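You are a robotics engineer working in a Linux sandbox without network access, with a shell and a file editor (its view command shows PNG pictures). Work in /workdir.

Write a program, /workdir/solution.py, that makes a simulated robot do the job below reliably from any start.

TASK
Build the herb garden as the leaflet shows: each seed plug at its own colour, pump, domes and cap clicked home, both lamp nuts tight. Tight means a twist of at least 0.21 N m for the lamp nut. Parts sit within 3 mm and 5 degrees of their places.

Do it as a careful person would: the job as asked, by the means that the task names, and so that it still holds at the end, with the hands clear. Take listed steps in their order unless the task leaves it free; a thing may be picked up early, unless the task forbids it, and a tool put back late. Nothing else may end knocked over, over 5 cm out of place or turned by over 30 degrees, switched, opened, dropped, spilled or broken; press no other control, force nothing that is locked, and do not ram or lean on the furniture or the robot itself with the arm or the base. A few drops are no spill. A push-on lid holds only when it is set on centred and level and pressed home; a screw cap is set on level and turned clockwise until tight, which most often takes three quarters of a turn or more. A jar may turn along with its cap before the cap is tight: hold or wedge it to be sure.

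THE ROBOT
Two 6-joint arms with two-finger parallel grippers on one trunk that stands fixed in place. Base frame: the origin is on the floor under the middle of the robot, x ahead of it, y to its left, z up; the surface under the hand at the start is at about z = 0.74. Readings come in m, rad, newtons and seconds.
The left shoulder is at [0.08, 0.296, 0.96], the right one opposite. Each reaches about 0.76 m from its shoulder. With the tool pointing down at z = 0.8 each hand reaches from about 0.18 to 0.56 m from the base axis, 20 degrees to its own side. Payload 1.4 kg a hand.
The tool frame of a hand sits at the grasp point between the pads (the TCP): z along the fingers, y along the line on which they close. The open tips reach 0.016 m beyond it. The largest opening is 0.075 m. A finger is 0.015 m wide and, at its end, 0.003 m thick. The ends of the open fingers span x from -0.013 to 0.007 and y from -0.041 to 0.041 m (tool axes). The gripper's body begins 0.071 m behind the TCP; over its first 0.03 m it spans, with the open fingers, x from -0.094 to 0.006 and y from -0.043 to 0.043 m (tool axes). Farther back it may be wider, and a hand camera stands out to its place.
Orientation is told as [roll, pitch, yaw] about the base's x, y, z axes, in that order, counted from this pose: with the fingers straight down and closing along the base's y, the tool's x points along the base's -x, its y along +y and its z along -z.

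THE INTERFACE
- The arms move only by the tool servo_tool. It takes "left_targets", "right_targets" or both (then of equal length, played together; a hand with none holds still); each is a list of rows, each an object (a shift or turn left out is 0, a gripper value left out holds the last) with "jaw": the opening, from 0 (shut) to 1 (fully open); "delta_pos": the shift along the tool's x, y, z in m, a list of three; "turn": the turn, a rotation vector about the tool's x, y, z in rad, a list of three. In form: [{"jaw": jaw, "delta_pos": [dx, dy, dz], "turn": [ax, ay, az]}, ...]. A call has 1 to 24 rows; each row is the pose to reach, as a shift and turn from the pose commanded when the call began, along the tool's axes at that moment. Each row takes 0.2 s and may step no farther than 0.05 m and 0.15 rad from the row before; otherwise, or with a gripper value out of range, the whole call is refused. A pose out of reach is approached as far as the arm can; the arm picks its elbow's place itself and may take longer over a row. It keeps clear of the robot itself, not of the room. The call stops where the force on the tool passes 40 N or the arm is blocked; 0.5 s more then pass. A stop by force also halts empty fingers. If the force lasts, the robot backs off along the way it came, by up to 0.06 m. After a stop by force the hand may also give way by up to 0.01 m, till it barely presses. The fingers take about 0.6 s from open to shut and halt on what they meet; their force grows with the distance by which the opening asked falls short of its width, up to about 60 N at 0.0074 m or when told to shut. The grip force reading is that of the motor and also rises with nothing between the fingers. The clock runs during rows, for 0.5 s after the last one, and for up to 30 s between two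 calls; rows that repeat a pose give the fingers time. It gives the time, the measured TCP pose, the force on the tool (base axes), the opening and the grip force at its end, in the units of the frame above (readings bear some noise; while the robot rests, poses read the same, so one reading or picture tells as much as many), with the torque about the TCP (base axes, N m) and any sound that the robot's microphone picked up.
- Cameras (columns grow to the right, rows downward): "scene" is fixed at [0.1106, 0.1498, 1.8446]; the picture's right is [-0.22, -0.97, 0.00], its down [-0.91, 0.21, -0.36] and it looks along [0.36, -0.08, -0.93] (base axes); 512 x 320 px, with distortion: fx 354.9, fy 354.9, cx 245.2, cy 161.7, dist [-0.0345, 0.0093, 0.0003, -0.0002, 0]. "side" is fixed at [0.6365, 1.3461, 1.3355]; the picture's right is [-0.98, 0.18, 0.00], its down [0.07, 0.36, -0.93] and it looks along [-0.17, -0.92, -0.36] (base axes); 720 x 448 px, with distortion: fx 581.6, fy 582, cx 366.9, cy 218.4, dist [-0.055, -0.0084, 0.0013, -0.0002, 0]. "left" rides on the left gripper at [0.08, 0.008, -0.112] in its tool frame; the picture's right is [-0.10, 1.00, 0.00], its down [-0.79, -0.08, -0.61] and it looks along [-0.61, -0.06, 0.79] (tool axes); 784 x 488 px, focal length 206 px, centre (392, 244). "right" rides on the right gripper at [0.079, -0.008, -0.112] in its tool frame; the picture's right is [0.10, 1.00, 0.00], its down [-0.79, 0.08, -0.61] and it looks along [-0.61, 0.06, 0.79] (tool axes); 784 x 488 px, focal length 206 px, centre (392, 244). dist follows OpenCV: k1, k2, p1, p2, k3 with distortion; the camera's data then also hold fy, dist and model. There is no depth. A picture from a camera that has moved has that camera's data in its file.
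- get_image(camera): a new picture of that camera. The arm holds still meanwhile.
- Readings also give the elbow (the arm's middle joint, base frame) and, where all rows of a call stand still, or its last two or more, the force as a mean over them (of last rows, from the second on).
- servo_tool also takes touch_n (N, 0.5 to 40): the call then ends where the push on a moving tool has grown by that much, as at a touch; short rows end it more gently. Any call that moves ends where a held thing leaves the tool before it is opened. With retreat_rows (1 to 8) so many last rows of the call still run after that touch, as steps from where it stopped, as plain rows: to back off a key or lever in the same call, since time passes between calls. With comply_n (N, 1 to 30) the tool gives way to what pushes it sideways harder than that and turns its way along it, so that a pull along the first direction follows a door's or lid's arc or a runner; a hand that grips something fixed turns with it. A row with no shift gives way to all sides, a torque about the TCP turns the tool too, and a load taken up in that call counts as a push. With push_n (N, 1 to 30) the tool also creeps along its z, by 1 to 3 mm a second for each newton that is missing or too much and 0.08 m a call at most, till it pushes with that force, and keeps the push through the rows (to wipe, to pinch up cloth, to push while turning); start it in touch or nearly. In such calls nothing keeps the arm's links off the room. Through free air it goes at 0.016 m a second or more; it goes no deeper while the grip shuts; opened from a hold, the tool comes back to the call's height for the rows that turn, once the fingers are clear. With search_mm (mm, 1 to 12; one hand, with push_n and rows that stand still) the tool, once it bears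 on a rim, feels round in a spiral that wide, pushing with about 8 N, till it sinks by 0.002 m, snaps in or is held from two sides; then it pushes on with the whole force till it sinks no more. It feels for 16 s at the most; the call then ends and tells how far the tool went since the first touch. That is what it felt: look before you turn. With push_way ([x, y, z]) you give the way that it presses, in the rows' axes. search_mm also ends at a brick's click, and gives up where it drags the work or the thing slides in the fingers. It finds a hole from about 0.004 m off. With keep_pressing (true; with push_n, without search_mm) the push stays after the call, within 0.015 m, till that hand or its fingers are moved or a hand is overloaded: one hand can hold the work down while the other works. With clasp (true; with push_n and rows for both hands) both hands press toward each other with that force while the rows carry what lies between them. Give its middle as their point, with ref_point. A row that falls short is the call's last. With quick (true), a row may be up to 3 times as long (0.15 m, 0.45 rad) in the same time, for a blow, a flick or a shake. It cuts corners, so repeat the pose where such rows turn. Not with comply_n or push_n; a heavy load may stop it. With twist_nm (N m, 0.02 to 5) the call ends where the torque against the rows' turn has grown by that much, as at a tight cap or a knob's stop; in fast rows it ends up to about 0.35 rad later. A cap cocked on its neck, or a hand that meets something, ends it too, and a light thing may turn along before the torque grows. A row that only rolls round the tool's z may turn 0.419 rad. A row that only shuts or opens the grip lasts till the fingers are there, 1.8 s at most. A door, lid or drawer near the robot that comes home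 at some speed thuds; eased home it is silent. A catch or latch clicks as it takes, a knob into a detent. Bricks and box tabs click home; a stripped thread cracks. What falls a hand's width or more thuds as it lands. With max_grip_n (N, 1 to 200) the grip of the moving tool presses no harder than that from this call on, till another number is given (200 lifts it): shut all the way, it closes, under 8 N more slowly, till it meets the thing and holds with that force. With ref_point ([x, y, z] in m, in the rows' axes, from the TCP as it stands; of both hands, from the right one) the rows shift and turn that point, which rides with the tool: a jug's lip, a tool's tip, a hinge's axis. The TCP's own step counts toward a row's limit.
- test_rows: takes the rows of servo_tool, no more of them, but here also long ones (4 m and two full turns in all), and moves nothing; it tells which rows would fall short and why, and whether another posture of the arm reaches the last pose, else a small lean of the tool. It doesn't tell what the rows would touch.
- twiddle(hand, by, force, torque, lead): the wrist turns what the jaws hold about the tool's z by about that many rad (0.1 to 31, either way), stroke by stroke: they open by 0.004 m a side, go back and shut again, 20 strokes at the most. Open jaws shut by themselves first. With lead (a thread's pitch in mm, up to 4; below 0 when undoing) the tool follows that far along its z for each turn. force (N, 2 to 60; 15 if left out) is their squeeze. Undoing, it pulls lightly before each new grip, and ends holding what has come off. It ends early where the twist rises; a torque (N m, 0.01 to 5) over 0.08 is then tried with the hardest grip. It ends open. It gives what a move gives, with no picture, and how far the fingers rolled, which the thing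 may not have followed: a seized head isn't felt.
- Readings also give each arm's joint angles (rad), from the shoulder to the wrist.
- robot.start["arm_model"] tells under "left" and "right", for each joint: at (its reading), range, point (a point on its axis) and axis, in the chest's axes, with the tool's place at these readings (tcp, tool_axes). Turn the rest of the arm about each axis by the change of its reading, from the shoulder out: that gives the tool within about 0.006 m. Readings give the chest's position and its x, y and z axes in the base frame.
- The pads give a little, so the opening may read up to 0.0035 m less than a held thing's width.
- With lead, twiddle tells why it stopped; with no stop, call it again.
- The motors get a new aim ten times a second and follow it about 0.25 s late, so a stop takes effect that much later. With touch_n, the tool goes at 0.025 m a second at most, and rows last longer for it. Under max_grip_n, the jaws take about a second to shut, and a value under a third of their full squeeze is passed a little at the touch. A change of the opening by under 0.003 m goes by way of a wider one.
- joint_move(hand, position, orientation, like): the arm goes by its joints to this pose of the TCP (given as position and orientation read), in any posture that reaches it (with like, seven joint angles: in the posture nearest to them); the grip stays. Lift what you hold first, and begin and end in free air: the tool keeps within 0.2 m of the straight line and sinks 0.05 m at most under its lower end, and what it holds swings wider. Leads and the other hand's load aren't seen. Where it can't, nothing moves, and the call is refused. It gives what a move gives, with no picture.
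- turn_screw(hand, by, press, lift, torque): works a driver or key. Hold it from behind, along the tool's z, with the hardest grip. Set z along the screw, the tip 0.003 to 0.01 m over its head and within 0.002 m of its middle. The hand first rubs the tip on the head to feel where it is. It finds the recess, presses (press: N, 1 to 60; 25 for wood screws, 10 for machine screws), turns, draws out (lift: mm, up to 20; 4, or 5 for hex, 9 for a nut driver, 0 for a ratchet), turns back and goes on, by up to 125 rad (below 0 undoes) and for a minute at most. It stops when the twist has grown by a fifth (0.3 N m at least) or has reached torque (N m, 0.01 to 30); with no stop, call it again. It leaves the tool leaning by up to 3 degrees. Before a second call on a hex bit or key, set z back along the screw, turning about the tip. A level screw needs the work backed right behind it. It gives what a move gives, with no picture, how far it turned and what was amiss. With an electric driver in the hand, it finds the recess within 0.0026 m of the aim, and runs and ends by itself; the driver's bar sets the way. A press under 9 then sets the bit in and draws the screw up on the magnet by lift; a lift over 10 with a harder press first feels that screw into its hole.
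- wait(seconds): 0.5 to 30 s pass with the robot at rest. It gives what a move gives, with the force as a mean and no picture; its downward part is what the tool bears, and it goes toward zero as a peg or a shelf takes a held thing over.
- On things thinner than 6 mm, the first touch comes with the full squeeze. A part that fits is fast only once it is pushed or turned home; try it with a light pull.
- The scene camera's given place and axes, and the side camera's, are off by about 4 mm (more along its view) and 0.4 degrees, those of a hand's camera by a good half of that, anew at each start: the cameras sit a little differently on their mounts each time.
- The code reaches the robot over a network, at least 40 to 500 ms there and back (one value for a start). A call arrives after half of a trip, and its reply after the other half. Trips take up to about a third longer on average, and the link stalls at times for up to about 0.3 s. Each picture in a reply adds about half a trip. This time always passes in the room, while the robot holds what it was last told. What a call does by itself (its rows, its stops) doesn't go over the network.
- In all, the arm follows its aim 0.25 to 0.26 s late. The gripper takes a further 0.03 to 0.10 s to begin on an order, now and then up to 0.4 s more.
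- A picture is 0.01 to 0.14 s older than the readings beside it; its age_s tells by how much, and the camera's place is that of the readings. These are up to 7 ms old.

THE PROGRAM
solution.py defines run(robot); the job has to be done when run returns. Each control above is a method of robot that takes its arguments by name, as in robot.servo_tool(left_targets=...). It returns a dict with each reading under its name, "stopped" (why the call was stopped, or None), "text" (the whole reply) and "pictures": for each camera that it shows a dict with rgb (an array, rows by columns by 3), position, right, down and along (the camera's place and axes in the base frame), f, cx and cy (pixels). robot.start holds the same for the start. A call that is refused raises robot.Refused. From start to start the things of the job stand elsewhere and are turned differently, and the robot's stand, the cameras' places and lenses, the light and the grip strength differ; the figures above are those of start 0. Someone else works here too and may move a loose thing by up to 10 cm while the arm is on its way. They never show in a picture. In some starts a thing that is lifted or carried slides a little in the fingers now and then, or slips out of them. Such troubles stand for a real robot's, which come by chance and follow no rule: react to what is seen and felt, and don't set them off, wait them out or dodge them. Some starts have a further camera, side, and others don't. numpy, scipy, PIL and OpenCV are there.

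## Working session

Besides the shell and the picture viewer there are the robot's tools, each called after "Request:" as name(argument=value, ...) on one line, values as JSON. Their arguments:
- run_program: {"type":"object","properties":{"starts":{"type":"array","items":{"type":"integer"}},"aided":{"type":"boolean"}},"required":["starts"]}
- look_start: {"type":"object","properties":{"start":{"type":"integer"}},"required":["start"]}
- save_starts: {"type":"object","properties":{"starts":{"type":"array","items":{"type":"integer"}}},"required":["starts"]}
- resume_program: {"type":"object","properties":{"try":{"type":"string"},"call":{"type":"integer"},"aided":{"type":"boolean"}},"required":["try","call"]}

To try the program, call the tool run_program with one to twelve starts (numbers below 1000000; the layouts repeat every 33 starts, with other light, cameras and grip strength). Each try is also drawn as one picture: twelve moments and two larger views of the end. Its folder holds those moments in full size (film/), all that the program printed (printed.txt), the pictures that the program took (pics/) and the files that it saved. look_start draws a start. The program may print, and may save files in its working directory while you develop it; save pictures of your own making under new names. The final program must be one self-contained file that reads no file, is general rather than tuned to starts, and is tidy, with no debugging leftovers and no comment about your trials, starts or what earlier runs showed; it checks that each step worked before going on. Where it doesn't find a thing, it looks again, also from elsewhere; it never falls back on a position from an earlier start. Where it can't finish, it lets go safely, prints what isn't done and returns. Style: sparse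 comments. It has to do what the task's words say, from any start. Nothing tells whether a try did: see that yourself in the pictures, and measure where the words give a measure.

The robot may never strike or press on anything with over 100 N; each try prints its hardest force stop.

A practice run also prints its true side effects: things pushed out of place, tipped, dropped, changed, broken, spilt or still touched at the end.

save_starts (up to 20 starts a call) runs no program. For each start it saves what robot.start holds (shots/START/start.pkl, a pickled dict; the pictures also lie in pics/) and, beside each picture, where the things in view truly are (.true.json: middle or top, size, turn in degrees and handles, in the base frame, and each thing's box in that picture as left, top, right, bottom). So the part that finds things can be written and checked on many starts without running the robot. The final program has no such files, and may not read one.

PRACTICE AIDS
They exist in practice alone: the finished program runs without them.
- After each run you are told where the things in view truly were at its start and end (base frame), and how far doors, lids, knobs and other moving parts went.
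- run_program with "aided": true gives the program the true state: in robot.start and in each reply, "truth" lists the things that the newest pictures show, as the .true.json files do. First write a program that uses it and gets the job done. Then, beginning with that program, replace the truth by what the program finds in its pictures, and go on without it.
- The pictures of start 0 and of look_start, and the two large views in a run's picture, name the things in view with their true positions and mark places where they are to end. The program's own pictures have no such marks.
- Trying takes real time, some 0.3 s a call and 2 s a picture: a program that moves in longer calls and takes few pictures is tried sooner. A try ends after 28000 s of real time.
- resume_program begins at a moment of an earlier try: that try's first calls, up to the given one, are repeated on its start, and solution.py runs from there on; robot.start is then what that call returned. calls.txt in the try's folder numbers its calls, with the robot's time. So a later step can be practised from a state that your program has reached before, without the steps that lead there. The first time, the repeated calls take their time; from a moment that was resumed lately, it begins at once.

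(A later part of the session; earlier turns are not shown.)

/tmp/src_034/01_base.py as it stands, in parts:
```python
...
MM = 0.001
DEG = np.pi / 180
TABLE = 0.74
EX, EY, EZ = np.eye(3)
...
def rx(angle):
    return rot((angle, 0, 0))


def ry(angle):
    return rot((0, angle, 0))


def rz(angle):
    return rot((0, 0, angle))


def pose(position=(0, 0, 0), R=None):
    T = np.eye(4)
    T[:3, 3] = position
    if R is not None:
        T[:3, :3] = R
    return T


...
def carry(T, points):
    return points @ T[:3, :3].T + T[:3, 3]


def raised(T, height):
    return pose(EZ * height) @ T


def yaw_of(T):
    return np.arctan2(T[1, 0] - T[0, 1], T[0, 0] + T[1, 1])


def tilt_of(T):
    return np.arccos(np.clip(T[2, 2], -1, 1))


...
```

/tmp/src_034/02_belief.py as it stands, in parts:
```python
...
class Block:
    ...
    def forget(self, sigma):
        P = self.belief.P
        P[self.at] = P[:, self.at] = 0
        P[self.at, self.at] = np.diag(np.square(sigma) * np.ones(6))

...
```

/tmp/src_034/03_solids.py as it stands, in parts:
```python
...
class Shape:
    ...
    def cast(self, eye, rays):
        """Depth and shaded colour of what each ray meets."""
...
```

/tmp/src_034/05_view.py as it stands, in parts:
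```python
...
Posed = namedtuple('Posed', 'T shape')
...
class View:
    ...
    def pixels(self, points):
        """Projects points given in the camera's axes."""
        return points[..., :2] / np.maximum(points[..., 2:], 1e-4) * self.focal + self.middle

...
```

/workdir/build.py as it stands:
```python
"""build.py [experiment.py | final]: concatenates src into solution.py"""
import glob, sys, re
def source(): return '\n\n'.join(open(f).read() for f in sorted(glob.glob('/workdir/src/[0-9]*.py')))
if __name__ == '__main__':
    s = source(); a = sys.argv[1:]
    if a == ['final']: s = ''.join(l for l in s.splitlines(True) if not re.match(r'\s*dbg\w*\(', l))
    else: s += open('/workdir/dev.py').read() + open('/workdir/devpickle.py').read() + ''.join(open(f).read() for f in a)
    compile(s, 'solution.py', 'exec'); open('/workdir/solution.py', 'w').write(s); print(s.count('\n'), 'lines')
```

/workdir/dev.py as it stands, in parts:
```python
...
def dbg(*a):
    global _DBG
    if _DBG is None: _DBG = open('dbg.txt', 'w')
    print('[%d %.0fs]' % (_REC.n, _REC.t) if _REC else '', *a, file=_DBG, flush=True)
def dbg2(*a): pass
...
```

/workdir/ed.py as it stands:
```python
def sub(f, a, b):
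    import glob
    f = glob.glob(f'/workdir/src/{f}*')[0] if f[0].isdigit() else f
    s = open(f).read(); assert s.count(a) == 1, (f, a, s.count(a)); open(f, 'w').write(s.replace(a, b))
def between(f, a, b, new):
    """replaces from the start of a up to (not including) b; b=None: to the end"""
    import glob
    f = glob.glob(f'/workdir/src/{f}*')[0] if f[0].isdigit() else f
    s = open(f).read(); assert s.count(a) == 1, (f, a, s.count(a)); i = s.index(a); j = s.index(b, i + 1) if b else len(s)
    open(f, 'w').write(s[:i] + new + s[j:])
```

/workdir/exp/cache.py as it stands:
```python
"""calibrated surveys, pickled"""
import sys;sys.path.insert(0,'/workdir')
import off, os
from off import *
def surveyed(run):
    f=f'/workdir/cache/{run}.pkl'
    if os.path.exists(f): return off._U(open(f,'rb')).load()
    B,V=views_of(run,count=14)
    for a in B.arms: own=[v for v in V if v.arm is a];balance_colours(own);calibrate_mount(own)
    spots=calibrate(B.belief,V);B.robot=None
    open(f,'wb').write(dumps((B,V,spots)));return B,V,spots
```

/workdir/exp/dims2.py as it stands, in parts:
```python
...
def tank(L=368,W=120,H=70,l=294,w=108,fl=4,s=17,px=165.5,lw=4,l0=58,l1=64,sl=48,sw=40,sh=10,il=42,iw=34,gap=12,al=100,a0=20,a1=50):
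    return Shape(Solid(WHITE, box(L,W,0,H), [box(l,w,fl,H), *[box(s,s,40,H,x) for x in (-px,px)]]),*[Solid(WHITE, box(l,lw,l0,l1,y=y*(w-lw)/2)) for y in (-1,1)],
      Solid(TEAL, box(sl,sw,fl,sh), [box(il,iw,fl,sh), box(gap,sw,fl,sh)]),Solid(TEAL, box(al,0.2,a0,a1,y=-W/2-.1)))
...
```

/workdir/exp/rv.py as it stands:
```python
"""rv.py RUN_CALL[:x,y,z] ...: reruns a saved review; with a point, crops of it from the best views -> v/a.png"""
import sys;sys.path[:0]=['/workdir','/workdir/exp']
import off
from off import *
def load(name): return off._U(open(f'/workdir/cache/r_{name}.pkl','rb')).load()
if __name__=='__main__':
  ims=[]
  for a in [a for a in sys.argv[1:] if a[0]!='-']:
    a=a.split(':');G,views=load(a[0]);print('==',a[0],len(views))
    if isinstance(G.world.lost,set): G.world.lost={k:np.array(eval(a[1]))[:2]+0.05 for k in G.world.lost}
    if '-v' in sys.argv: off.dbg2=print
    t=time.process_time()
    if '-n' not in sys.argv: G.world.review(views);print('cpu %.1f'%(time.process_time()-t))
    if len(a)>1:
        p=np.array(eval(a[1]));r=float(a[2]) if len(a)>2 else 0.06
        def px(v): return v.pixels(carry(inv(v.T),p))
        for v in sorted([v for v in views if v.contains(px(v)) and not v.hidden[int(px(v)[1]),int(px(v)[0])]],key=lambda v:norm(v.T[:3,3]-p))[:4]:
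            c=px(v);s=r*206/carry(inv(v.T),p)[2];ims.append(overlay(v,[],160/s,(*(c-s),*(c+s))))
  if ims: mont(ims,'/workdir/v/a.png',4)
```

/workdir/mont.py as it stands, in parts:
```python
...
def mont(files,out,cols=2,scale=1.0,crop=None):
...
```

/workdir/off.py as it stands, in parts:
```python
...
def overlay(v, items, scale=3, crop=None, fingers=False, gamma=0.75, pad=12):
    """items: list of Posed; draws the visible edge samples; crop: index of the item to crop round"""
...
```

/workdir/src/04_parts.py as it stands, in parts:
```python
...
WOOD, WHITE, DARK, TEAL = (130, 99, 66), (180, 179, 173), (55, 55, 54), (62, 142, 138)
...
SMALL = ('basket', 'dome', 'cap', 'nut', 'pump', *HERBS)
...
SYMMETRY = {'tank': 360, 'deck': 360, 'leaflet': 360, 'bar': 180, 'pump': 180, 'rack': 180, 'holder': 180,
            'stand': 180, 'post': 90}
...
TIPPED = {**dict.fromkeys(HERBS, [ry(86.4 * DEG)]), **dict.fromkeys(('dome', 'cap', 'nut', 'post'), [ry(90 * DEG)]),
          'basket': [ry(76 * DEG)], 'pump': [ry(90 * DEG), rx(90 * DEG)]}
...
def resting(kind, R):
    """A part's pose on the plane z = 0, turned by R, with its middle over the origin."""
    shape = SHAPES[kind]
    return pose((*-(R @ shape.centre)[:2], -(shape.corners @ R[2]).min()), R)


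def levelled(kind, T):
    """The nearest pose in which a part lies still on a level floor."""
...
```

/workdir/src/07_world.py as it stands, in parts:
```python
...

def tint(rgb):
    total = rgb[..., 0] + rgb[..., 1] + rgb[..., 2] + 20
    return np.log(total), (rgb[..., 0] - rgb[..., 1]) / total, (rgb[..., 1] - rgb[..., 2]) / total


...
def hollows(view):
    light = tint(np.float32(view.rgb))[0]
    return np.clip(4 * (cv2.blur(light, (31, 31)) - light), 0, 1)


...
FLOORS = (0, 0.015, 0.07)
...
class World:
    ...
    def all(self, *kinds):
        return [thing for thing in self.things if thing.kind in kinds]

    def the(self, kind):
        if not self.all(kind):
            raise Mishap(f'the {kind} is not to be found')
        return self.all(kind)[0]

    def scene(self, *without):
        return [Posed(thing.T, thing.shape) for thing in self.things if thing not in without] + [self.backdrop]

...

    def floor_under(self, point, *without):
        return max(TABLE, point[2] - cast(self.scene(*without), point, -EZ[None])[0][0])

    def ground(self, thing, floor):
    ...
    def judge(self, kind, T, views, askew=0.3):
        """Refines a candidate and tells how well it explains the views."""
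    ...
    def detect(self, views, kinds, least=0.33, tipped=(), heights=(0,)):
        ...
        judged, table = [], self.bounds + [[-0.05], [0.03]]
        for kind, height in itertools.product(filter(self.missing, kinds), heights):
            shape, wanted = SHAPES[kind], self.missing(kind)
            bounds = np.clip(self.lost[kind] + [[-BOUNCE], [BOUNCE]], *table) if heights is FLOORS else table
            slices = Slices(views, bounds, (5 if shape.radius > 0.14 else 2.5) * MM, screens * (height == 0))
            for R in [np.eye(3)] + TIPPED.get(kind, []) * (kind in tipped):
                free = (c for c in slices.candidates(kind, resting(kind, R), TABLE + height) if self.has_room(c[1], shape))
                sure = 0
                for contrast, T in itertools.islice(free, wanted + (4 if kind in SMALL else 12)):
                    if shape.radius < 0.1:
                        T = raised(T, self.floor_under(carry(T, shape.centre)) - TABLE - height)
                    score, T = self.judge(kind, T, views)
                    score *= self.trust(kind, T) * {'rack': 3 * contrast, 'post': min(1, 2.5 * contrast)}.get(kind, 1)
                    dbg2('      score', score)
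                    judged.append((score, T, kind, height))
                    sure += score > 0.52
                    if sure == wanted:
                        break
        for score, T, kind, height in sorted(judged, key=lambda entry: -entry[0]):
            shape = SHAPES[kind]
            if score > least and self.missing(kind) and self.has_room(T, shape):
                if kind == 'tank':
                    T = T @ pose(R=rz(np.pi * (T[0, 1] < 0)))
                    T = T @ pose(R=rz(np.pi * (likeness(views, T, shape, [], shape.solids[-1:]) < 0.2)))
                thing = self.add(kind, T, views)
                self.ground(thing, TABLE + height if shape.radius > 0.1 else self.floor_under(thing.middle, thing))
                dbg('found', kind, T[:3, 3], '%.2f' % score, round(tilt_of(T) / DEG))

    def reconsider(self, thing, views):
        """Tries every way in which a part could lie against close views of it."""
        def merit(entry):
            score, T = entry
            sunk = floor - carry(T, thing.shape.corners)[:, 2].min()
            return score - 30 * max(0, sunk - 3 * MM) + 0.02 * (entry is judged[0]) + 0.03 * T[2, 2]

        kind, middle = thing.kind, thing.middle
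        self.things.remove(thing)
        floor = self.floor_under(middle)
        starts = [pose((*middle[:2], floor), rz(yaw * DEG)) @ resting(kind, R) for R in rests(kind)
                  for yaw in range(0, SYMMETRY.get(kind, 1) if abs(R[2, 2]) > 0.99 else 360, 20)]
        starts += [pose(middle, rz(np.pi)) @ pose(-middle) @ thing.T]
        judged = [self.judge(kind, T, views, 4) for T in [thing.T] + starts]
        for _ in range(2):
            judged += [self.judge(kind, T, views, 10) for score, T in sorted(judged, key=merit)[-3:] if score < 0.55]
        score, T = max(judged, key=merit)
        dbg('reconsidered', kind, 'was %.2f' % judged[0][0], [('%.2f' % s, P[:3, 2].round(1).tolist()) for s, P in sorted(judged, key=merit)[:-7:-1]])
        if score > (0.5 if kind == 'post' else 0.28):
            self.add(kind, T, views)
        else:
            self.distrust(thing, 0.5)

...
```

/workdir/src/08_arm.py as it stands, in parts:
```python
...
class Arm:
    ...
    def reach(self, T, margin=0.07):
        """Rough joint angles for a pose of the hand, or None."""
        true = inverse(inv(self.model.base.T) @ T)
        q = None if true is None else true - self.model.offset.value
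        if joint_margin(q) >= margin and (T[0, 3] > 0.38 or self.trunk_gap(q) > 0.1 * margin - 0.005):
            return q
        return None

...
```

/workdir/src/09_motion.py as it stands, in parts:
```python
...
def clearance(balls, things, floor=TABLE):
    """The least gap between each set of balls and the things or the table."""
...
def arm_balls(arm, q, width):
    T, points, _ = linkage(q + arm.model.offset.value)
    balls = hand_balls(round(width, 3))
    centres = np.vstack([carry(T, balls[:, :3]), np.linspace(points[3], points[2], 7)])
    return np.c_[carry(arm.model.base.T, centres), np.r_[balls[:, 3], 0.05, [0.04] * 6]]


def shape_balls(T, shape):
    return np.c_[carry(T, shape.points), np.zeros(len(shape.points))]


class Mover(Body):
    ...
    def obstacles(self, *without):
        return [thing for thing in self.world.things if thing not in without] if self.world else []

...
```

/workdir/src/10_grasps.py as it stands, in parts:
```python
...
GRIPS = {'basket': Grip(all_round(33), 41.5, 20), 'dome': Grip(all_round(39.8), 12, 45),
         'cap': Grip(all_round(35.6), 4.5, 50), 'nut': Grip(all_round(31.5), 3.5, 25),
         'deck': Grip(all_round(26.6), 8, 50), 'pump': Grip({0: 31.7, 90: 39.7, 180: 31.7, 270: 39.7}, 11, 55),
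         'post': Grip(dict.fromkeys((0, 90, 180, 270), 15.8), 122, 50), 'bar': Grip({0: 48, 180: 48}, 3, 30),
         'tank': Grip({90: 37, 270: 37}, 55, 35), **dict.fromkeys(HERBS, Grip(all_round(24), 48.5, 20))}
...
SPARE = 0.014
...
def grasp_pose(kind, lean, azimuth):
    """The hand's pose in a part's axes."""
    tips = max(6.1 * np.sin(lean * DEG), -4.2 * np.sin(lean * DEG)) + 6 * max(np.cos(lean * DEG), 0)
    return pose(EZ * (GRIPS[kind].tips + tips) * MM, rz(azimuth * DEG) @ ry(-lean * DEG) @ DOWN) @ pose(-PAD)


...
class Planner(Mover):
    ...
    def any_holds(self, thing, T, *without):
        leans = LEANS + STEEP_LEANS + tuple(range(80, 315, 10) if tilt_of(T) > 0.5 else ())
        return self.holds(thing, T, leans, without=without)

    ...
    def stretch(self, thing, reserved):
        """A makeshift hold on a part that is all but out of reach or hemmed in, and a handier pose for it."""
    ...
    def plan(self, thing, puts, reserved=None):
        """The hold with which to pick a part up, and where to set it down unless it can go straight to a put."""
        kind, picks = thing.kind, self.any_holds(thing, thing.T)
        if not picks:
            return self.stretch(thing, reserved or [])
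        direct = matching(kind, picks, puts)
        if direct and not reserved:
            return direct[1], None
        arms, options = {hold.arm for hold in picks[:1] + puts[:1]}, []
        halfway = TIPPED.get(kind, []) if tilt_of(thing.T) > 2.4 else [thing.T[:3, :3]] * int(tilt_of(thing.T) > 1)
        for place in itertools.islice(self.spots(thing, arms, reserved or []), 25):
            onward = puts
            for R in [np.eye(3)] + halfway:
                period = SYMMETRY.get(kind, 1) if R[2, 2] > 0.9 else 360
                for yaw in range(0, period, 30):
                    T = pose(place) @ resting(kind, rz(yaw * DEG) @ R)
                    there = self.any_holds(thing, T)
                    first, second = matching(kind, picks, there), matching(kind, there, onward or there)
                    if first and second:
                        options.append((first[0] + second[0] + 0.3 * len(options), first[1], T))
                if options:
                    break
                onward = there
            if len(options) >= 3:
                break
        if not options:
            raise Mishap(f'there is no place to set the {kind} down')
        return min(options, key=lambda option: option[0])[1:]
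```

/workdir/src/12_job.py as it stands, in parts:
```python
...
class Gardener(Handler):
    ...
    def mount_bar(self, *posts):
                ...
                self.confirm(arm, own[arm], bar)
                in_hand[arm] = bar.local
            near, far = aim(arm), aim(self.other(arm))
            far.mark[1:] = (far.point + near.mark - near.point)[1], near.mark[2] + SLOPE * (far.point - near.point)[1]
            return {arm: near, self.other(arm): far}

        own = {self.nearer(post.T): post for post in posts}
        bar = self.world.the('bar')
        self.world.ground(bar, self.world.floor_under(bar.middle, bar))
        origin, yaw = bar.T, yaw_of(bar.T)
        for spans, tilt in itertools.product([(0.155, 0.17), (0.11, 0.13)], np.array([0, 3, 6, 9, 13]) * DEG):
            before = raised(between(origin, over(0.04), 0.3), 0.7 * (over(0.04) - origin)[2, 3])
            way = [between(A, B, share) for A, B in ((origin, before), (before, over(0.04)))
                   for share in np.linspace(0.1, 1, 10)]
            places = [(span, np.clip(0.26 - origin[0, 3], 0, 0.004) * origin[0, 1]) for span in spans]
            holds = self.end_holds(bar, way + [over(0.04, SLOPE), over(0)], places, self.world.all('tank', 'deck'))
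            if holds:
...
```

```bash
cd /workdir && python - <<'E'
from ed import *
sub('07',"    return np.log(total), (rgb","    return np.log(np.maximum(total, dimmest)), (rgb")
sub('07',"def tint(rgb):","def tint(rgb, dimmest=140):")
sub('07',"light = tint(np.float32(view.rgb))[0]","light = tint(np.float32(view.rgb), 0)[0]")
sub('07',"""                    dbg2('      score', score)
""","""                    score *= 1 - 0.5 * (cast(self.scene(), carry(T, shape.centre), -EZ[None])[1] == DARK).all()
                    dbg2('      score', score)
""")
sub('07',"wanted + (4 if kind in SMALL else 12)","wanted + (4 if kind in SMALL and heights is not FLOORS else 12)")
sub('07',"""        starts += [pose(middle, rz(np.pi)) @ pose(-middle) @ thing.T]
""","")
sub('07',"""        score, T = max(judged, key=merit)
        dbg('recons""","""        body = thing.shape.solids[0].body.corners.mean(0) if kind in SYMMETRY else thing.shape.centre
        judged.append(self.judge(kind, max(judged, key=merit)[1] @ pose(body, rx(np.pi)) @ pose(-body), views, 4))
        score, T = max(judged, key=merit)
        dbg('recons""")
sub('10',"halfway = TIPPED.get(kind, []) if tilt_of(thing.T) > 2.4 else [thing.T[:3, :3]] * int(tilt_of(thing.T) > 1)",
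 "tilt = float(tilt_of(thing.T))\n        halfway = TIPPED.get(kind, []) * (tilt > 2.4) + [levelled(kind, thing.T)[:3, :3]] * (tilt > 1)")
E
sed -n '/^def cast/,/^$/p' src/03_solids.py; cat > exp/rc.py <<'E'
import sys;sys.path[:0]=['/workdir/exp']
from rv import *
ims=[]
for n in sys.argv[1:]:
    G,t,views=load(n);print('==',n);c0=t.middle;t0=time.process_time();G.world.reconsider(t,views);print('cpu %.1f'%(time.process_time()-t0));t=G.world.things[-1]
    for v in views:
        c=v.pixels(carry(inv(v.T),c0));s=90;ims.append(overlay(v,[Posed(t.T,t.shape)],130/s,(*(c-s),*(c+s))))
    print(t.kind,len(G.any_holds(t,t.T)))
mont(ims,'/workdir/v/a.png',6)
E
timeout 100 python exp/rc.py 044_start264_251 044_start267_193 | cut -c1-250; ls cache/r_*; timeout 400 python exp/rv.py 044_start264_149 044_start264_182 044_start267_185 041_start264_145:0.42,0.06,0.76 041_start267_188:0.41,0,0.76 041_start273_195:0.41,0.05,0.76 041_start279_147:0.47,0.1,0.76 034_start271_409:0.48,-0.12,0.8 035_start307_544:0.36,-0.2,0.75 034_start264_786:0.36,-0.1,0.75 2>&1 | grep -v seat
```

```text
== 044_start264_251
reconsidered pump was 0.41 [('0.43', [-0.0, -0.0, 1.0]), ('0.43', [-0.0, -0.0, 1.0]), ('0.43', [0.0, -0.0, 1.0]), ('0.41', [-0.0, -0.0, 1.0]), ('0.42', [-0.0, -0.0, 1.0]), ('0.41', [-0.0, -0.0, 1.0])]
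cpu 1.9
pump 0
== 044_start267_193
reconsidered pump was 0.27 [('0.51', [0.0, 0.0, 1.0]), ('0.54', [-0.0, -0.0, -1.0]), ('0.54', [-0.0, -0.0, -1.0]), ('0.54', [-0.0, -0.0, -1.0]), ('0.53', [-0.0, -0.0, -1.0]), ('0.43', [1.0, 0.0, -0.0])]
cpu 2.1
pump 10
cache/r_034_start264_220.pkl
cache/r_034_start264_71.pkl
cache/r_034_start264_786.pkl
cache/r_034_start271_409.pkl
cache/r_034_start278_551.pkl
cache/r_034_start281_672.pkl
cache/r_035_start307_544.pkl
cache/r_041_start264_145.pkl
cache/r_041_start267_188.pkl
cache/r_041_start273_195.pkl
cache/r_041_start279_147.pkl
cache/r_044_start264_149.pkl
cache/r_044_start264_182.pkl
cache/r_044_start264_244.pkl
cache/r_044_start264_251.pkl
cache/r_044_start267_185.pkl
cache/r_044_start267_193.pkl
cache/r_044_start291_255.pkl
cache/r_044_start291_286.pkl
== 044_start264_149 14
found pump [0.4558 0.1813 0.7484] 0.67 0
cpu 9.9
== 044_start264_182 14
gone pump
found pump [0.4569 0.1803 0.7482] 0.66 1
cpu 9.2
== 044_start267_185 14
found pump [ 0.4101 -0.0143  0.7613] 0.37 90
cpu 10.3
== 041_start264_145 14
found pump [0.4557 0.1757 0.7492] 0.33 0
cpu 11.1
== 041_start267_188 14
found pump [ 0.4101 -0.008   0.752 ] 0.39 1
cpu 12.1
== 041_start273_195 14
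    sought bar 0.55 0.90 [-1.4232 -0.4844 -0.6411  0.7901  0.0999  0.18  ]
found pump [0.4035 0.0553 0.7518] 0.41 1
cpu 12.4
== 041_start279_147 14
found pump [0.4903 0.1603 0.7479] 0.66 1
cpu 11.4
== 034_start271_409 14
found basket [ 0.5271 -0.1148  0.8187] 0.31 76
cpu 10.7
== 035_start307_544 14
    sought bar 0.55 0.91 [-0.8911 -0.4127 -1.4029 -1.6495  0.3457  0.0153]
cpu 6.7
== 034_start264_786 14
gone post
found post [0.2718 0.3218 0.7465] 0.55 90
cpu 2.3
```

```bash
cd /workdir && grep -E "set down post|found post" runs/035_start307/dbg.txt | head -5; timeout 400 python exp/rv.py -v 035_start307_544:0.42,-0.35,0.75:0.15 2>&1 | awk '/^post/{c=$NF} /support/{s=$0} /score/{if($2>0.12)print c,s,$2} /found|==/{print}' | cut -c1-170; cat > t_.py <<'E'
import sys;sys.path[:0]=['/workdir/exp']
from rv import *
G,t,views=load('044_start264_251');G.world.reconsider(t,views);t=G.world.things[-1]
print((inv(G.world.the('tank').T)@t.T)[:3,3], yaw_of(inv(G.world.the('tank').T)@t.T)/DEG)
print(G.stretch(t,[]))
E
timeout 100 python t_.py 2>&1 | tail -8 | cut -c1-200
```

```text
[462 738s] set down post [0.36 0.27 0.74]
[544 862s] found post [ 0.456 -0.202  0.754] 0.53 91
[577 920s] found post [ 0.979 -0.294  0.745] 0.52 90
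[601 952s] found post [ 0.983 -0.237  0.747] 0.55 90
[625 984s] found post [ 0.984 -0.253  0.746] 0.55 90
== 035_start307_544 14
0.1719418     post [0.379  0.0028 0.7547] support 0.40 alike 0.80 amount 592 0.13391614919422568
0.15302989     post [0.4154 0.0401 0.7402] support 0.46 alike 0.80 amount 580 0.13555078005928933
0.1507873     post [0.4172 0.0936 0.7395] support 0.42 alike 0.80 amount 493 0.12103651053666276
0.20227818     post [ 0.3783 -0.1238  0.7564] support 0.37 alike 0.80 amount 618 0.14580135689793713
0.17204584     post [ 0.6646 -0.0372  0.7403] support 0.38 alike 0.80 amount 371 0.12198331712717345
0.2169406     post [ 0.4416 -0.2484  0.7493] support 0.38 alike 0.80 amount 519 0.15736818013272202
0.24021146     post [ 0.302  -0.2715  0.7392] support 0.28 alike 0.80 amount 523 0.13033288111168725
0.14896075     post [ 0.3934 -0.0298  0.7405] support 0.42 alike 0.80 amount 593 0.12061514094568763
[-0.1229  0.0079  0.0066] 120.72768785627703
Traceback (most recent call last):
  File "/workdir/t_.py", line 5, in <module>
    print(G.stretch(t,[]))
          ~~~~~~~~~^^^^^^
  File "/workdir/src/10_grasps.py", line 162, in stretch
    raise Mishap(f'the {kind} cannot be gripped where it is')
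off.Mishap: the pump cannot be gripped where it is
```

View /workdir/v/a.png

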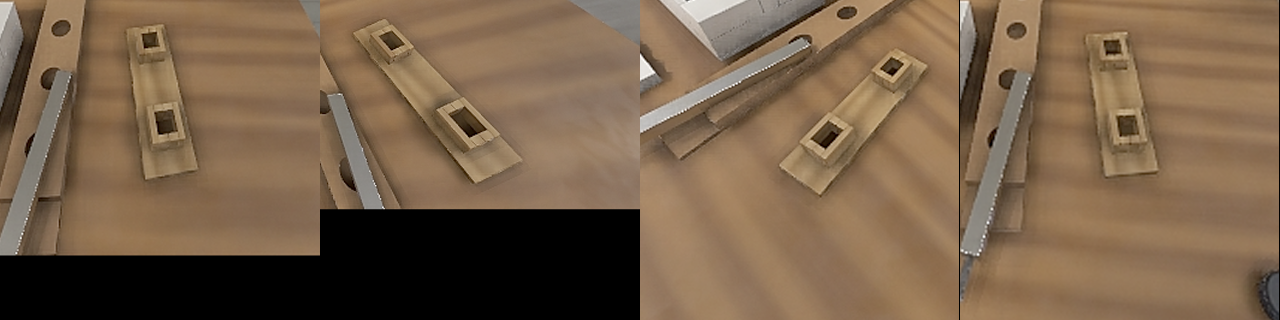

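```bash
cd /workdir && diff bak/040/src/07_world.py src/07_world.py | head -80; timeout 400 python exp/rv.py -v 035_start307_544:0.42,-0.35,0.75:0.15 2>&1 | awk '/^post/{c=$0} /support/{s=$0} /score/{print c,s,$2}' | grep -E "post \[ ?0\.[34][0-9]* +-0\.2" | cut -c1-170
```

```text
3c3
< def tint(rgb):
---
> def tint(rgb, dimmest=140):
5c5
<     return np.log(total), (rgb[..., 0] - rgb[..., 1]) / total, (rgb[..., 1] - rgb[..., 2]) / total
---
>     return np.log(np.maximum(total, dimmest)), (rgb[..., 0] - rgb[..., 1]) / total, (rgb[..., 1] - rgb[..., 2]) / total
17c17
<     light = tint(np.float32(view.rgb))[0]
---
>     light = tint(np.float32(view.rgb), 0)[0]
99,100c99,101
< # What falls comes to lie on the table, on the rack or the bar, or on the tank.
< FLOORS = (0, 0.02, 0.07)
---
> # What falls comes to lie nearby: on the table, in the tank or on a low thing, or on top of the tank.
> FLOORS = (0, 0.015, 0.07)
> BOUNCE = 0.3
142c143
<         self.lost, self.misgivings, self.expected = set(), [], None
---
>         self.lost, self.misgivings, self.expected = {}, [], None
259c260
<         judged = []
---
>         judged, table = [], self.bounds + [[-0.05], [0.03]]
261,262d261
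<             if height and kind not in self.lost:
<                 continue
264c263,264
<             slices = Slices(views, self.bounds + [[-0.05], [0.03]], (5 if shape.radius > 0.14 else 2.5) * MM, screens * (height < 0.05))
---
>             bounds = np.clip(self.lost[kind] + [[-BOUNCE], [BOUNCE]], *table) if heights is FLOORS else table
>             slices = Slices(views, bounds, (5 if shape.radius > 0.14 else 2.5) * MM, screens * (height == 0))
268c268
<                 for contrast, T in itertools.islice(free, wanted + (4 if kind in SMALL else 12)):
---
>                 for contrast, T in itertools.islice(free, wanted + (4 if kind in SMALL and heights is not FLOORS else 12)):
272a273
>                     score *= 1 - 0.5 * (cast(self.scene(), carry(T, shape.centre), -EZ[None])[1] == DARK).all()
300d300
<         starts += [pose(middle, rz(np.pi)) @ pose(-middle) @ thing.T]
303a304,305
>         body = thing.shape.solids[0].body.corners.mean(0) if kind in SYMMETRY else thing.shape.centre
>         judged.append(self.judge(kind, max(judged, key=merit)[1] @ pose(body, rx(np.pi)) @ pose(-body), views, 4))
345d346
<         self.detect(views, SMALL, 0.27, {*self.lost, *HERBS}, FLOORS)
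346a348
>         self.detect(views, SMALL, 0.27, {*self.lost, *HERBS})
350c352
<         self.lost.add(thing.kind)
---
>         self.lost[thing.kind] = thing.middle[:2]
post [ 0.4875 -0.3025] 0.10111938     post [ 0.488  -0.2158  0.7481] support 0.41 alike 0.80 amount 377 0.07830953453286074
post [ 0.4875 -0.3025] 0.10111938     post [ 0.488  -0.2158  0.7481] support 0.41 alike 0.80 amount 377 0.07830953453286074
post [ 0.325 -0.215] 0.16869573     post [ 0.3241 -0.2157  0.7401] support 0.26 alike 0.80 amount 600 0.08530968723366984
post [ 0.3275 -0.2575] 0.16530626     post [ 0.3312 -0.2557  0.7397] support 0.27 alike 0.80 amount 621 0.08633658772347341
post [ 0.3825 -0.2675] 0.16377209     post [ 0.3822 -0.2683  0.7386] support 0.32 alike 0.80 amount 566 0.099995673159319
post [ 0.3575 -0.235 ] 0.2169406     post [ 0.4416 -0.2484  0.7493] support 0.38 alike 0.80 amount 519 0.15736818013272202
post [ 0.3375 -0.23  ] 0.1770021     post [ 0.4252 -0.2457  0.7504] support 0.34 alike 0.80 amount 560 0.11622946308298084
post [ 0.3175 -0.2275] 0.13499127     post [ 0.4022 -0.2399  0.7499] support 0.31 alike 0.80 amount 591 0.07995941438412071
post [ 0.5125 -0.305 ] 0.11328694     post [ 0.4889 -0.2212  0.7476] support 0.48 alike 0.80 amount 357 0.10167414187716509
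post [ 0.39 -0.26] 0.10203294     post [ 0.3177 -0.2177  0.7543] support 0.45 alike 0.80 amount 571 0.08789848672902827
post [ 0.2975 -0.225 ] 0.10092327     post [ 0.3854 -0.2372  0.7496] support 0.29 alike 0.80 amount 634 0.05656627025977647
post [ 0.3075 -0.2675] 0.24021146     post [ 0.302  -0.2715  0.7392] support 0.28 alike 0.80 amount 523 0.13033288111168725
post [ 0.37   -0.2775] 0.17358968     post [ 0.3722 -0.2781  0.7408] support 0.29 alike 0.80 amount 588 0.09552388313297248
post [ 0.405  -0.2775] 0.15425685     post [ 0.4079 -0.2773  0.7388] support 0.32 alike 0.80 amount 517 0.09315030253161823
post [ 0.3375 -0.2825] 0.14861833     post [ 0.3383 -0.2835  0.7401] support 0.27 alike 0.80 amount 594 0.0778893081534801
post [ 0.4575 -0.2   ] 0.14407381     post [ 0.458  -0.1953  0.7401] support 0.37 alike 0.80 amount 434 0.10137938232996609
post [ 0.4875 -0.2025] 0.14113274     post [ 0.4922 -0.2025  0.7416] support 0.36 alike 0.80 amount 418 0.09537979624326333
```

```bash
cd /workdir && python - <<'E'
from ed import *
sub('07',"        judged, table = [], self.bounds + [[-0.05], [0.03]]\n","        judged, table, fallen = [], self.bounds + [[-0.05], [0.03]], heights == FLOORS\n")
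sub('07',"*table) if heights is FLOORS else table","*table) if fallen else table")
sub('07',"kind in SMALL and heights is not FLOORS else 12","kind in SMALL and not fallen else 12")
sub('07',"score, T = self.judge(kind, T, views)\n                    score *= self.trust","score, T = self.judge(kind, T, views, 4 if fallen else 0.3)\n                    score *= self.trust")
E
cat > t_.py <<'E'
import sys;sys.path[:0]=['/workdir/exp']
from rv import *
G,t,views=load('044_start264_251');tank=G.world.the('tank');things=G.obstacles(t)
def gap(lean,az,w,short,arm,hi=0.011):
    T=t.T@pose(EZ*hi-rz(az*DEG)[:,0]*short*MM)@grasp_pose('pump',lean,az);q=arm.reach(T,0.002)
    return -99 if q is None else clearance(arm_balls(arm,q,w*MM+SPARE),things,TABLE)/MM
for az,w in GRIPS['pump'].widths.items():
  for short in (0,8): print(az,short,[round(max(gap(l,az,w,short,a) for a in G.arms)) for l in (-20,-10,0,10,18,25,35)])
rng=np.random.default_rng(0);n=Counter()
for k in range(150):
    R=[np.eye(3),np.eye(3),ry(90*DEG),rx(90*DEG)][k%4]
    t.local=tank.T@pose((rng.uniform(-.13,.13),rng.uniform(-.033,.033),.007),rz(rng.uniform(0,7)))@resting('pump',R);t.forget(0)
    if clearance(shape_balls(raised(t.T,.007),t.shape),[tank],0)<0: continue
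    if G.any_holds(t,t.T): n['ok']+=1
    else:
        try: off.dbg=lambda *a:0;G.stretch(t,[]);n['stretch']+=1
        except Mishap: n['no',k%4>1]+=1
print(n)
E
timeout 300 python t_.py 2>&1 | tail -18 | cut -c1-200; timeout 400 python exp/rv.py 035_start307_544:0.42,-0.35,0.75:0.15 044_start291_255 044_start291_286 044_start267_185 034_start278_551
```

```text
0 0 [-18, -15, -12, -9, -5, -4, -5]
0 8 [-17, -14, -9, -5, -4, -4, -5]
90 0 [-99, -99, -99, -99, -99, -99, -99]
90 8 [-99, -99, -99, -99, -99, -99, -99]
180 0 [-99, -99, -99, -99, -99, -99, -99]
180 8 [-99, -99, -99, -99, -99, -99, -99]
270 0 [-5, -5, -4, -4, -7, -9, -12]
270 8 [-5, -5, -7, -9, -11, -12, -14]
Counter({'ok': 66, 'stretch': 29, ('no', True): 18, ('no', False): 7})
== 035_start307_544 14
    sought bar 0.55 0.91 [-0.8911 -0.4127 -1.4029 -1.6495  0.3457  0.0153]
in its seat? 0.2545037767074933
cpu 7.7
== 044_start291_255 14
    sought bar 0.55 0.97 [ 0.5475 -1.2656  1.0018 -5.6505  0.6717 -0.1131]
in its seat? 0.07251884032930322
found pump [ 0.4379 -0.0032  0.7518] 0.40 5
cpu 12.3
== 044_start291_286 14
    sought bar 0.55 0.98 [ 0.8258 -0.2386 -1.8926 -5.2598 -0.9846  0.2528]
in its seat? 0.07782811433517853
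found pump [ 0.4433 -0.003   0.7513] 0.44 14
cpu 11.8
== 044_start267_185 14
in its seat? 0.17491075509263607
found pump [ 0.4108 -0.0065  0.7538] 0.56 2
cpu 11.3
== 034_start278_551 14
    sought bar 0.55 0.90 [ 1.2769 -1.9216 -1.8679 -2.0154 -0.3251  0.0174]
    sought bar 0.55 0.93 [-11.5283  -0.1739  -0.2638  -0.2276   2.1511  -0.2066]
gone post
in its seat? 0.2307570279462531
found post [0.3404 0.1999 0.7461] 0.43 90
cpu 9.2
```

```bash
cd /workdir && timeout 400 python exp/rv.py -v 035_start307_544:0.36,-0.24,0.76:0.12 2>&1 | awk '/^post/{c=$0} /support/{s=$0} /score/{if($2>0.11)print c,s,$2}' | cut -c1-170;  cat exp/layouts.txt | xargs -P2 -n4 timeout 500 python exp/det.py > /tmp/det1.txt 2>&1; diff <(sed -E 's/ t[0-9]+//' /tmp/det0.txt | sort -n) <(sed -E 's/ t[0-9]+//' /tmp/det1.txt | sort -n) | cut -c1-200
```

```text
post [ 0.3125 -0.1225] 0.20399216     post [ 0.3165 -0.1222  0.7383] support 0.29 alike 0.80 amount 558 0.1116269924675199
post [0.3775 0.0025] 0.1719418     post [0.379  0.0028 0.7547] support 0.40 alike 0.80 amount 592 0.13391614919422568
post [ 0.65  -0.015] 0.15847528     post [ 0.6557 -0.0163  0.7393] support 0.39 alike 0.80 amount 376 0.11567943680265816
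post [0.415  0.0425] 0.15302989     post [0.4154 0.0401 0.7402] support 0.46 alike 0.80 amount 580 0.13555078005928933
post [0.4175 0.0925] 0.1507873     post [0.4172 0.0936 0.7395] support 0.42 alike 0.80 amount 493 0.12103651053666276
post [0.3275 0.005 ] 0.20818701     post [0.3465 0.0121 0.7416] support 0.30 alike 0.80 amount 566 0.12104477204585734
post [ 0.3125 -0.1225] 0.20399216     post [ 0.3332 -0.1297  0.7397] support 0.41 alike 0.80 amount 613 0.16075688209129022
post [0.3775 0.0025] 0.1719418     post [0.3788 0.0031 0.7546] support 0.42 alike 0.80 amount 582 0.1401635612567038
post [ 0.65  -0.015] 0.15847528     post [ 0.6561 -0.0093  0.7388] support 0.37 alike 0.80 amount 368 0.1101941228135419
post [0.415  0.0425] 0.15302989     post [0.4188 0.0488 0.7392] support 0.46 alike 0.80 amount 557 0.13533846788496218
post [0.4175 0.0925] 0.1502336     post [0.4138 0.089  0.7407] support 0.43 alike 0.80 amount 519 0.12340474884019176
post [0.4125 0.015 ] 0.14766426     post [0.4253 0.0129 0.7395] support 0.51 alike 0.80 amount 542 0.14329328263251798
post [ 0.3225 -0.0375] 0.21208587     post [ 0.3296 -0.0348  0.7402] support 0.30 alike 0.80 amount 573 0.12169014770575964
post [ 0.3825 -0.125 ] 0.20227818     post [ 0.3773 -0.1202  0.7566] support 0.38 alike 0.80 amount 574 0.14950767270120685
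post [ 0.3825 -0.1525] 0.18245496     post [ 0.3853 -0.1584  0.7542] support 0.37 alike 0.80 amount 549 0.12964972559905497
post [ 0.315 -0.115] 0.17721047     post [ 0.3334 -0.1163  0.7395] support 0.39 alike 0.80 amount 615 0.1316481253821628
post [ 0.665  -0.0375] 0.17204584     post [ 0.6655 -0.04    0.7412] support 0.37 alike 0.80 amount 371 0.12022885400892845
post [ 0.43 -0.1 ] 0.16242872     post [ 0.4358 -0.0986  0.8088] support 0.39 alike 0.80 amount 635 0.12143968629497363
post [ 0.3575 -0.235 ] 0.2169406     post [ 0.4417 -0.2492  0.7533] support 0.40 alike 0.80 amount 547 0.16834267427566235
post [ 0.3375 -0.23  ] 0.1770021     post [ 0.4244 -0.2432  0.749 ] support 0.36 alike 0.80 amount 562 0.12313224614240988
post [ 0.3075 -0.2675] 0.24021146     post [ 0.2995 -0.265   0.74  ] support 0.26 alike 0.80 amount 540 0.12050126226515995
post [ 0.3  -0.42] 0.19675274     post [ 0.3003 -0.4204  0.7394] support 0.38 alike 0.80 amount 465 0.14235643100018014
post [0.3025 0.085 ] 0.18076672     post [0.3005 0.0885 0.7381] support 0.41 alike 0.80 amount 619 0.14158000935515413
post [ 0.2925 -0.0675] 0.1715659     post [ 0.3004 -0.0612  0.7398] support 0.40 alike 0.80 amount 635 0.13176471731465597
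post [0.4175 0.0925] 0.16614586     post [0.4121 0.0955 0.742 ] support 0.45 alike 0.80 amount 538 0.14281116129405982
post [ 0.3975 -0.0275] 0.14896075     post [ 0.3933 -0.0192  0.7423] support 0.43 alike 0.80 amount 561 0.12184859365622648
1c1
< 0 L0 miss | weak rack.80 0.47,-0.17 | dz 0.1
---
> 0 L0 miss | weak rack.81 0.47,-0.17 | dz 0.1
4c4
< 4 L4 miss | weak rack.85 chive.47 basil.44 0.42,-0.34 | dz -0.1
---
> 4 L4 miss | weak rack.86 0.42,-0.34 | dz -0.1
6,11c6,11
< 10 L10 miss | weak NOPIN! rack.71 0.51,-0.23 | dz -0.1
< 21 L21 miss | weak rack.95 chive.46 0.45,-0.28 | dz -0.2
< 35 L2 miss | weak rack.89 thyme.43 0.46,-0.27 | dz -0.1
< 71 L5 miss | weak rack.79 thyme.43 0.45,-0.28 | dz -0.2
< 72 L6 miss | weak rack.96 chive.47 0.46,-0.26 | dz -0.1
< 106 L7 miss | weak rack.91 chive.47 0.51,-0.24 | dz -0.2
---
> 10 L10 miss | weak NOPIN! rack.72 0.51,-0.23 | dz -0.2 bar[3, -6, 0]
> 21 L21 miss | weak rack.95 0.45,-0.28 | dz -0.2
> 35 L2 miss | weak rack.90 0.46,-0.27 | dz -0.1
> 71 L5 miss | weak rack.79 0.45,-0.28 | dz -0.2
> 72 L6 miss | weak rack.96 thyme.46 0.46,-0.26 | dz -0.1
> 106 L7 miss | weak rack.88 0.51,-0.24 | dz -0.2
13,21c13,21
< 110 L11 miss | weak rack.80 0.44,-0.33 | dz -0.1
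< 111 L12 miss | weak rack.91 0.40,-0.33 | dz -0.1
< 112 L13 miss | weak rack.86 dill.33 0.46,-0.27 | dz -0.1
< 113 L14 miss | weak rack.64 0.48,-0.26 | dz -0.3 bar[3, -9, 0]
< 114 L15 miss | weak rack.73 thyme.39 0.52,-0.12 | dz -0.2
< 115 L16 miss | weak rack.88 0.48,-0.23 | dz -0.2
< 116 L17 miss | weak rack.94 0.51,-0.27 | dz -0.2
< 117 L18 miss | weak rack.89 0.46,-0.22 | dz -0.2
< 118 L19 miss | weak rack.96 basil.47 chive.40 0.50,-0.28 | dz -0.2
---
> 110 L11 miss | weak rack.81 0.44,-0.33 | dz -0.1
> 111 L12 miss | weak rack.92 0.40,-0.33 | dz -0.1
> 112 L13 miss | weak rack.87 dill.35 0.46,-0.27 | dz -0.1
> 113 L14 miss | weak rack.65 0.48,-0.26 | dz -0.3 bar[3, -9, 0]
> 114 L15 miss | weak rack.73 0.52,-0.12 | dz -0.2
> 115 L16 miss | weak rack.89 0.48,-0.23 | dz -0.2
> 116 L17 miss | weak rack.95 0.51,-0.27 | dz -0.2
> 117 L18 miss | weak rack.90 0.46,-0.22 | dz -0.2
> 118 L19 miss | weak rack.00 0.50,-0.28 | dz -0.2
23,24c23,24
< 121 L22 miss | weak rack.85 thyme.46 0.45,-0.32 | dz -0.2
< 122 L23 miss | weak rack.98 chive.43 0.43,-0.27 | dz -0.1
---
> 121 L22 miss | weak rack.86 0.45,-0.32 | dz -0.2
> 122 L23 miss | weak rack.99 0.43,-0.27 | dz -0.1
26,34c26,34
< 124 L25 miss | weak rack.78 thyme.42 0.50,-0.33 | dz -0.3
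< 125 L26 miss | weak rack.85 basil.46 0.43,-0.29 | dz -0.1
< 126 L27 miss | weak rack.86 0.49,-0.33 | dz -0.2
< 127 L28 miss | weak rack.80 0.58,-0.15 | dz -0.1
< 128 L29 miss | weak rack.81 0.46,-0.23 | dz -0.2
< 129 L30 miss | weak rack.87 0.47,-0.28 | dz -0.2
< 130 L31 miss | weak rack.88 chive.46 0.44,-0.33 | dz -0.1
< 131 L32 miss | weak rack.92 0.46,-0.22 | dz -0.2
< 178 L13 miss | weak rack.98 dill.35 0.46,-0.27 | dz -0.1
---
> 124 L25 miss | weak rack.74 thyme.45 0.49,-0.33 | dz -0.3
> 125 L26 miss | weak rack.86 0.43,-0.29 | dz -0.1
> 126 L27 miss | weak rack.84 0.49,-0.33 | dz -0.2
> 127 L28 miss | weak rack.81 0.58,-0.15 | dz -0.1
> 128 L29 miss | weak rack.82 0.46,-0.23 | dz -0.1
> 129 L30 miss | weak rack.89 0.47,-0.28 | dz -0.2
> 130 L31 miss | weak rack.89 0.44,-0.33 | dz -0.1
> 131 L32 miss | weak rack.93 0.46,-0.22 | dz -0.2
> 178 L13 miss | weak rack.98 dill.37 0.46,-0.27 | dz -0.1
```

View /workdir/v/a.png

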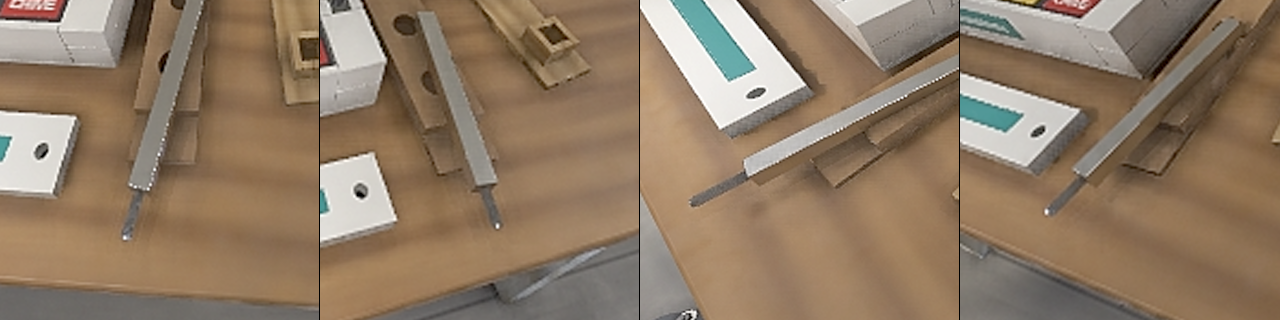

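```bash
cd /workdir && grep -n "floor_under" src/*.py && python - <<'E'
from ed import *
sub('07',"""    def floor_under(self, point, *without):
        return max(TABLE, point[2] - cast(self.scene(*without), point, -EZ[None])[0][0])
""","""    def floor_under(self, T, shape, *without):
        points = carry(T, np.outer((0.7, 1, 1.3), shape.centre))
        return max(TABLE, *(point[2] - cast(self.scene(*without), point, -EZ[None])[0][0] for point in points))
""")
sub('07',"self.floor_under(carry(T, shape.centre))","self.floor_under(T, shape)")
sub('07',"self.floor_under(thing.middle, thing))","self.floor_under(thing.T, shape, thing))")
sub('07',"self.floor_under(middle)","self.floor_under(thing.T, thing.shape)")
sub('12',"self.world.floor_under(bar.middle, bar)","self.world.floor_under(bar.T, bar.shape, bar)")
E
timeout 400 python exp/rv.py 035_start307_544:0.42,-0.35,0.75:0.15 044_start291_255  044_start267_185 034_start278_551 034_start271_409:0.48,-0.12,0.8| grep -E "==|found"; timeout 200 python exp/det.py 024_start112 013_start0 024_start115 025_start124; python build.py
```

```text
src/07_world.py:213:    def floor_under(self, point, *without):
src/07_world.py:270:                        T = raised(T, self.floor_under(carry(T, shape.centre)) - TABLE - height)
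src/07_world.py:286:                self.ground(thing, TABLE + height if shape.radius > 0.1 else self.floor_under(thing.middle, thing))
src/07_world.py:298:        floor = self.floor_under(middle)
src/12_job.py:160:        self.world.ground(bar, self.world.floor_under(bar.middle, bar))
== 035_start307_544 14
== 044_start291_255 14
found pump [ 0.4379 -0.0032  0.7518] 0.40 5
== 044_start267_185 14
found pump [ 0.4108 -0.0065  0.7538] 0.56 2
== 034_start278_551 14
found post [0.3404 0.1999 0.7461] 0.43 90
== 034_start271_409 14
found basket [ 0.5215 -0.1143  0.8198] 0.31 81
112 L13 t12 miss | weak rack.87 dill.35 0.46,-0.27 | dz -0.1
0 L0 t10 miss | weak rack.81 0.47,-0.17 | dz 0.1
115 L16 t9 miss | weak rack.89 0.48,-0.23 | dz -0.2
124 L25 t9 miss | weak rack.74 thyme.45 0.49,-0.33 | dz -0.3
2757 lines
```

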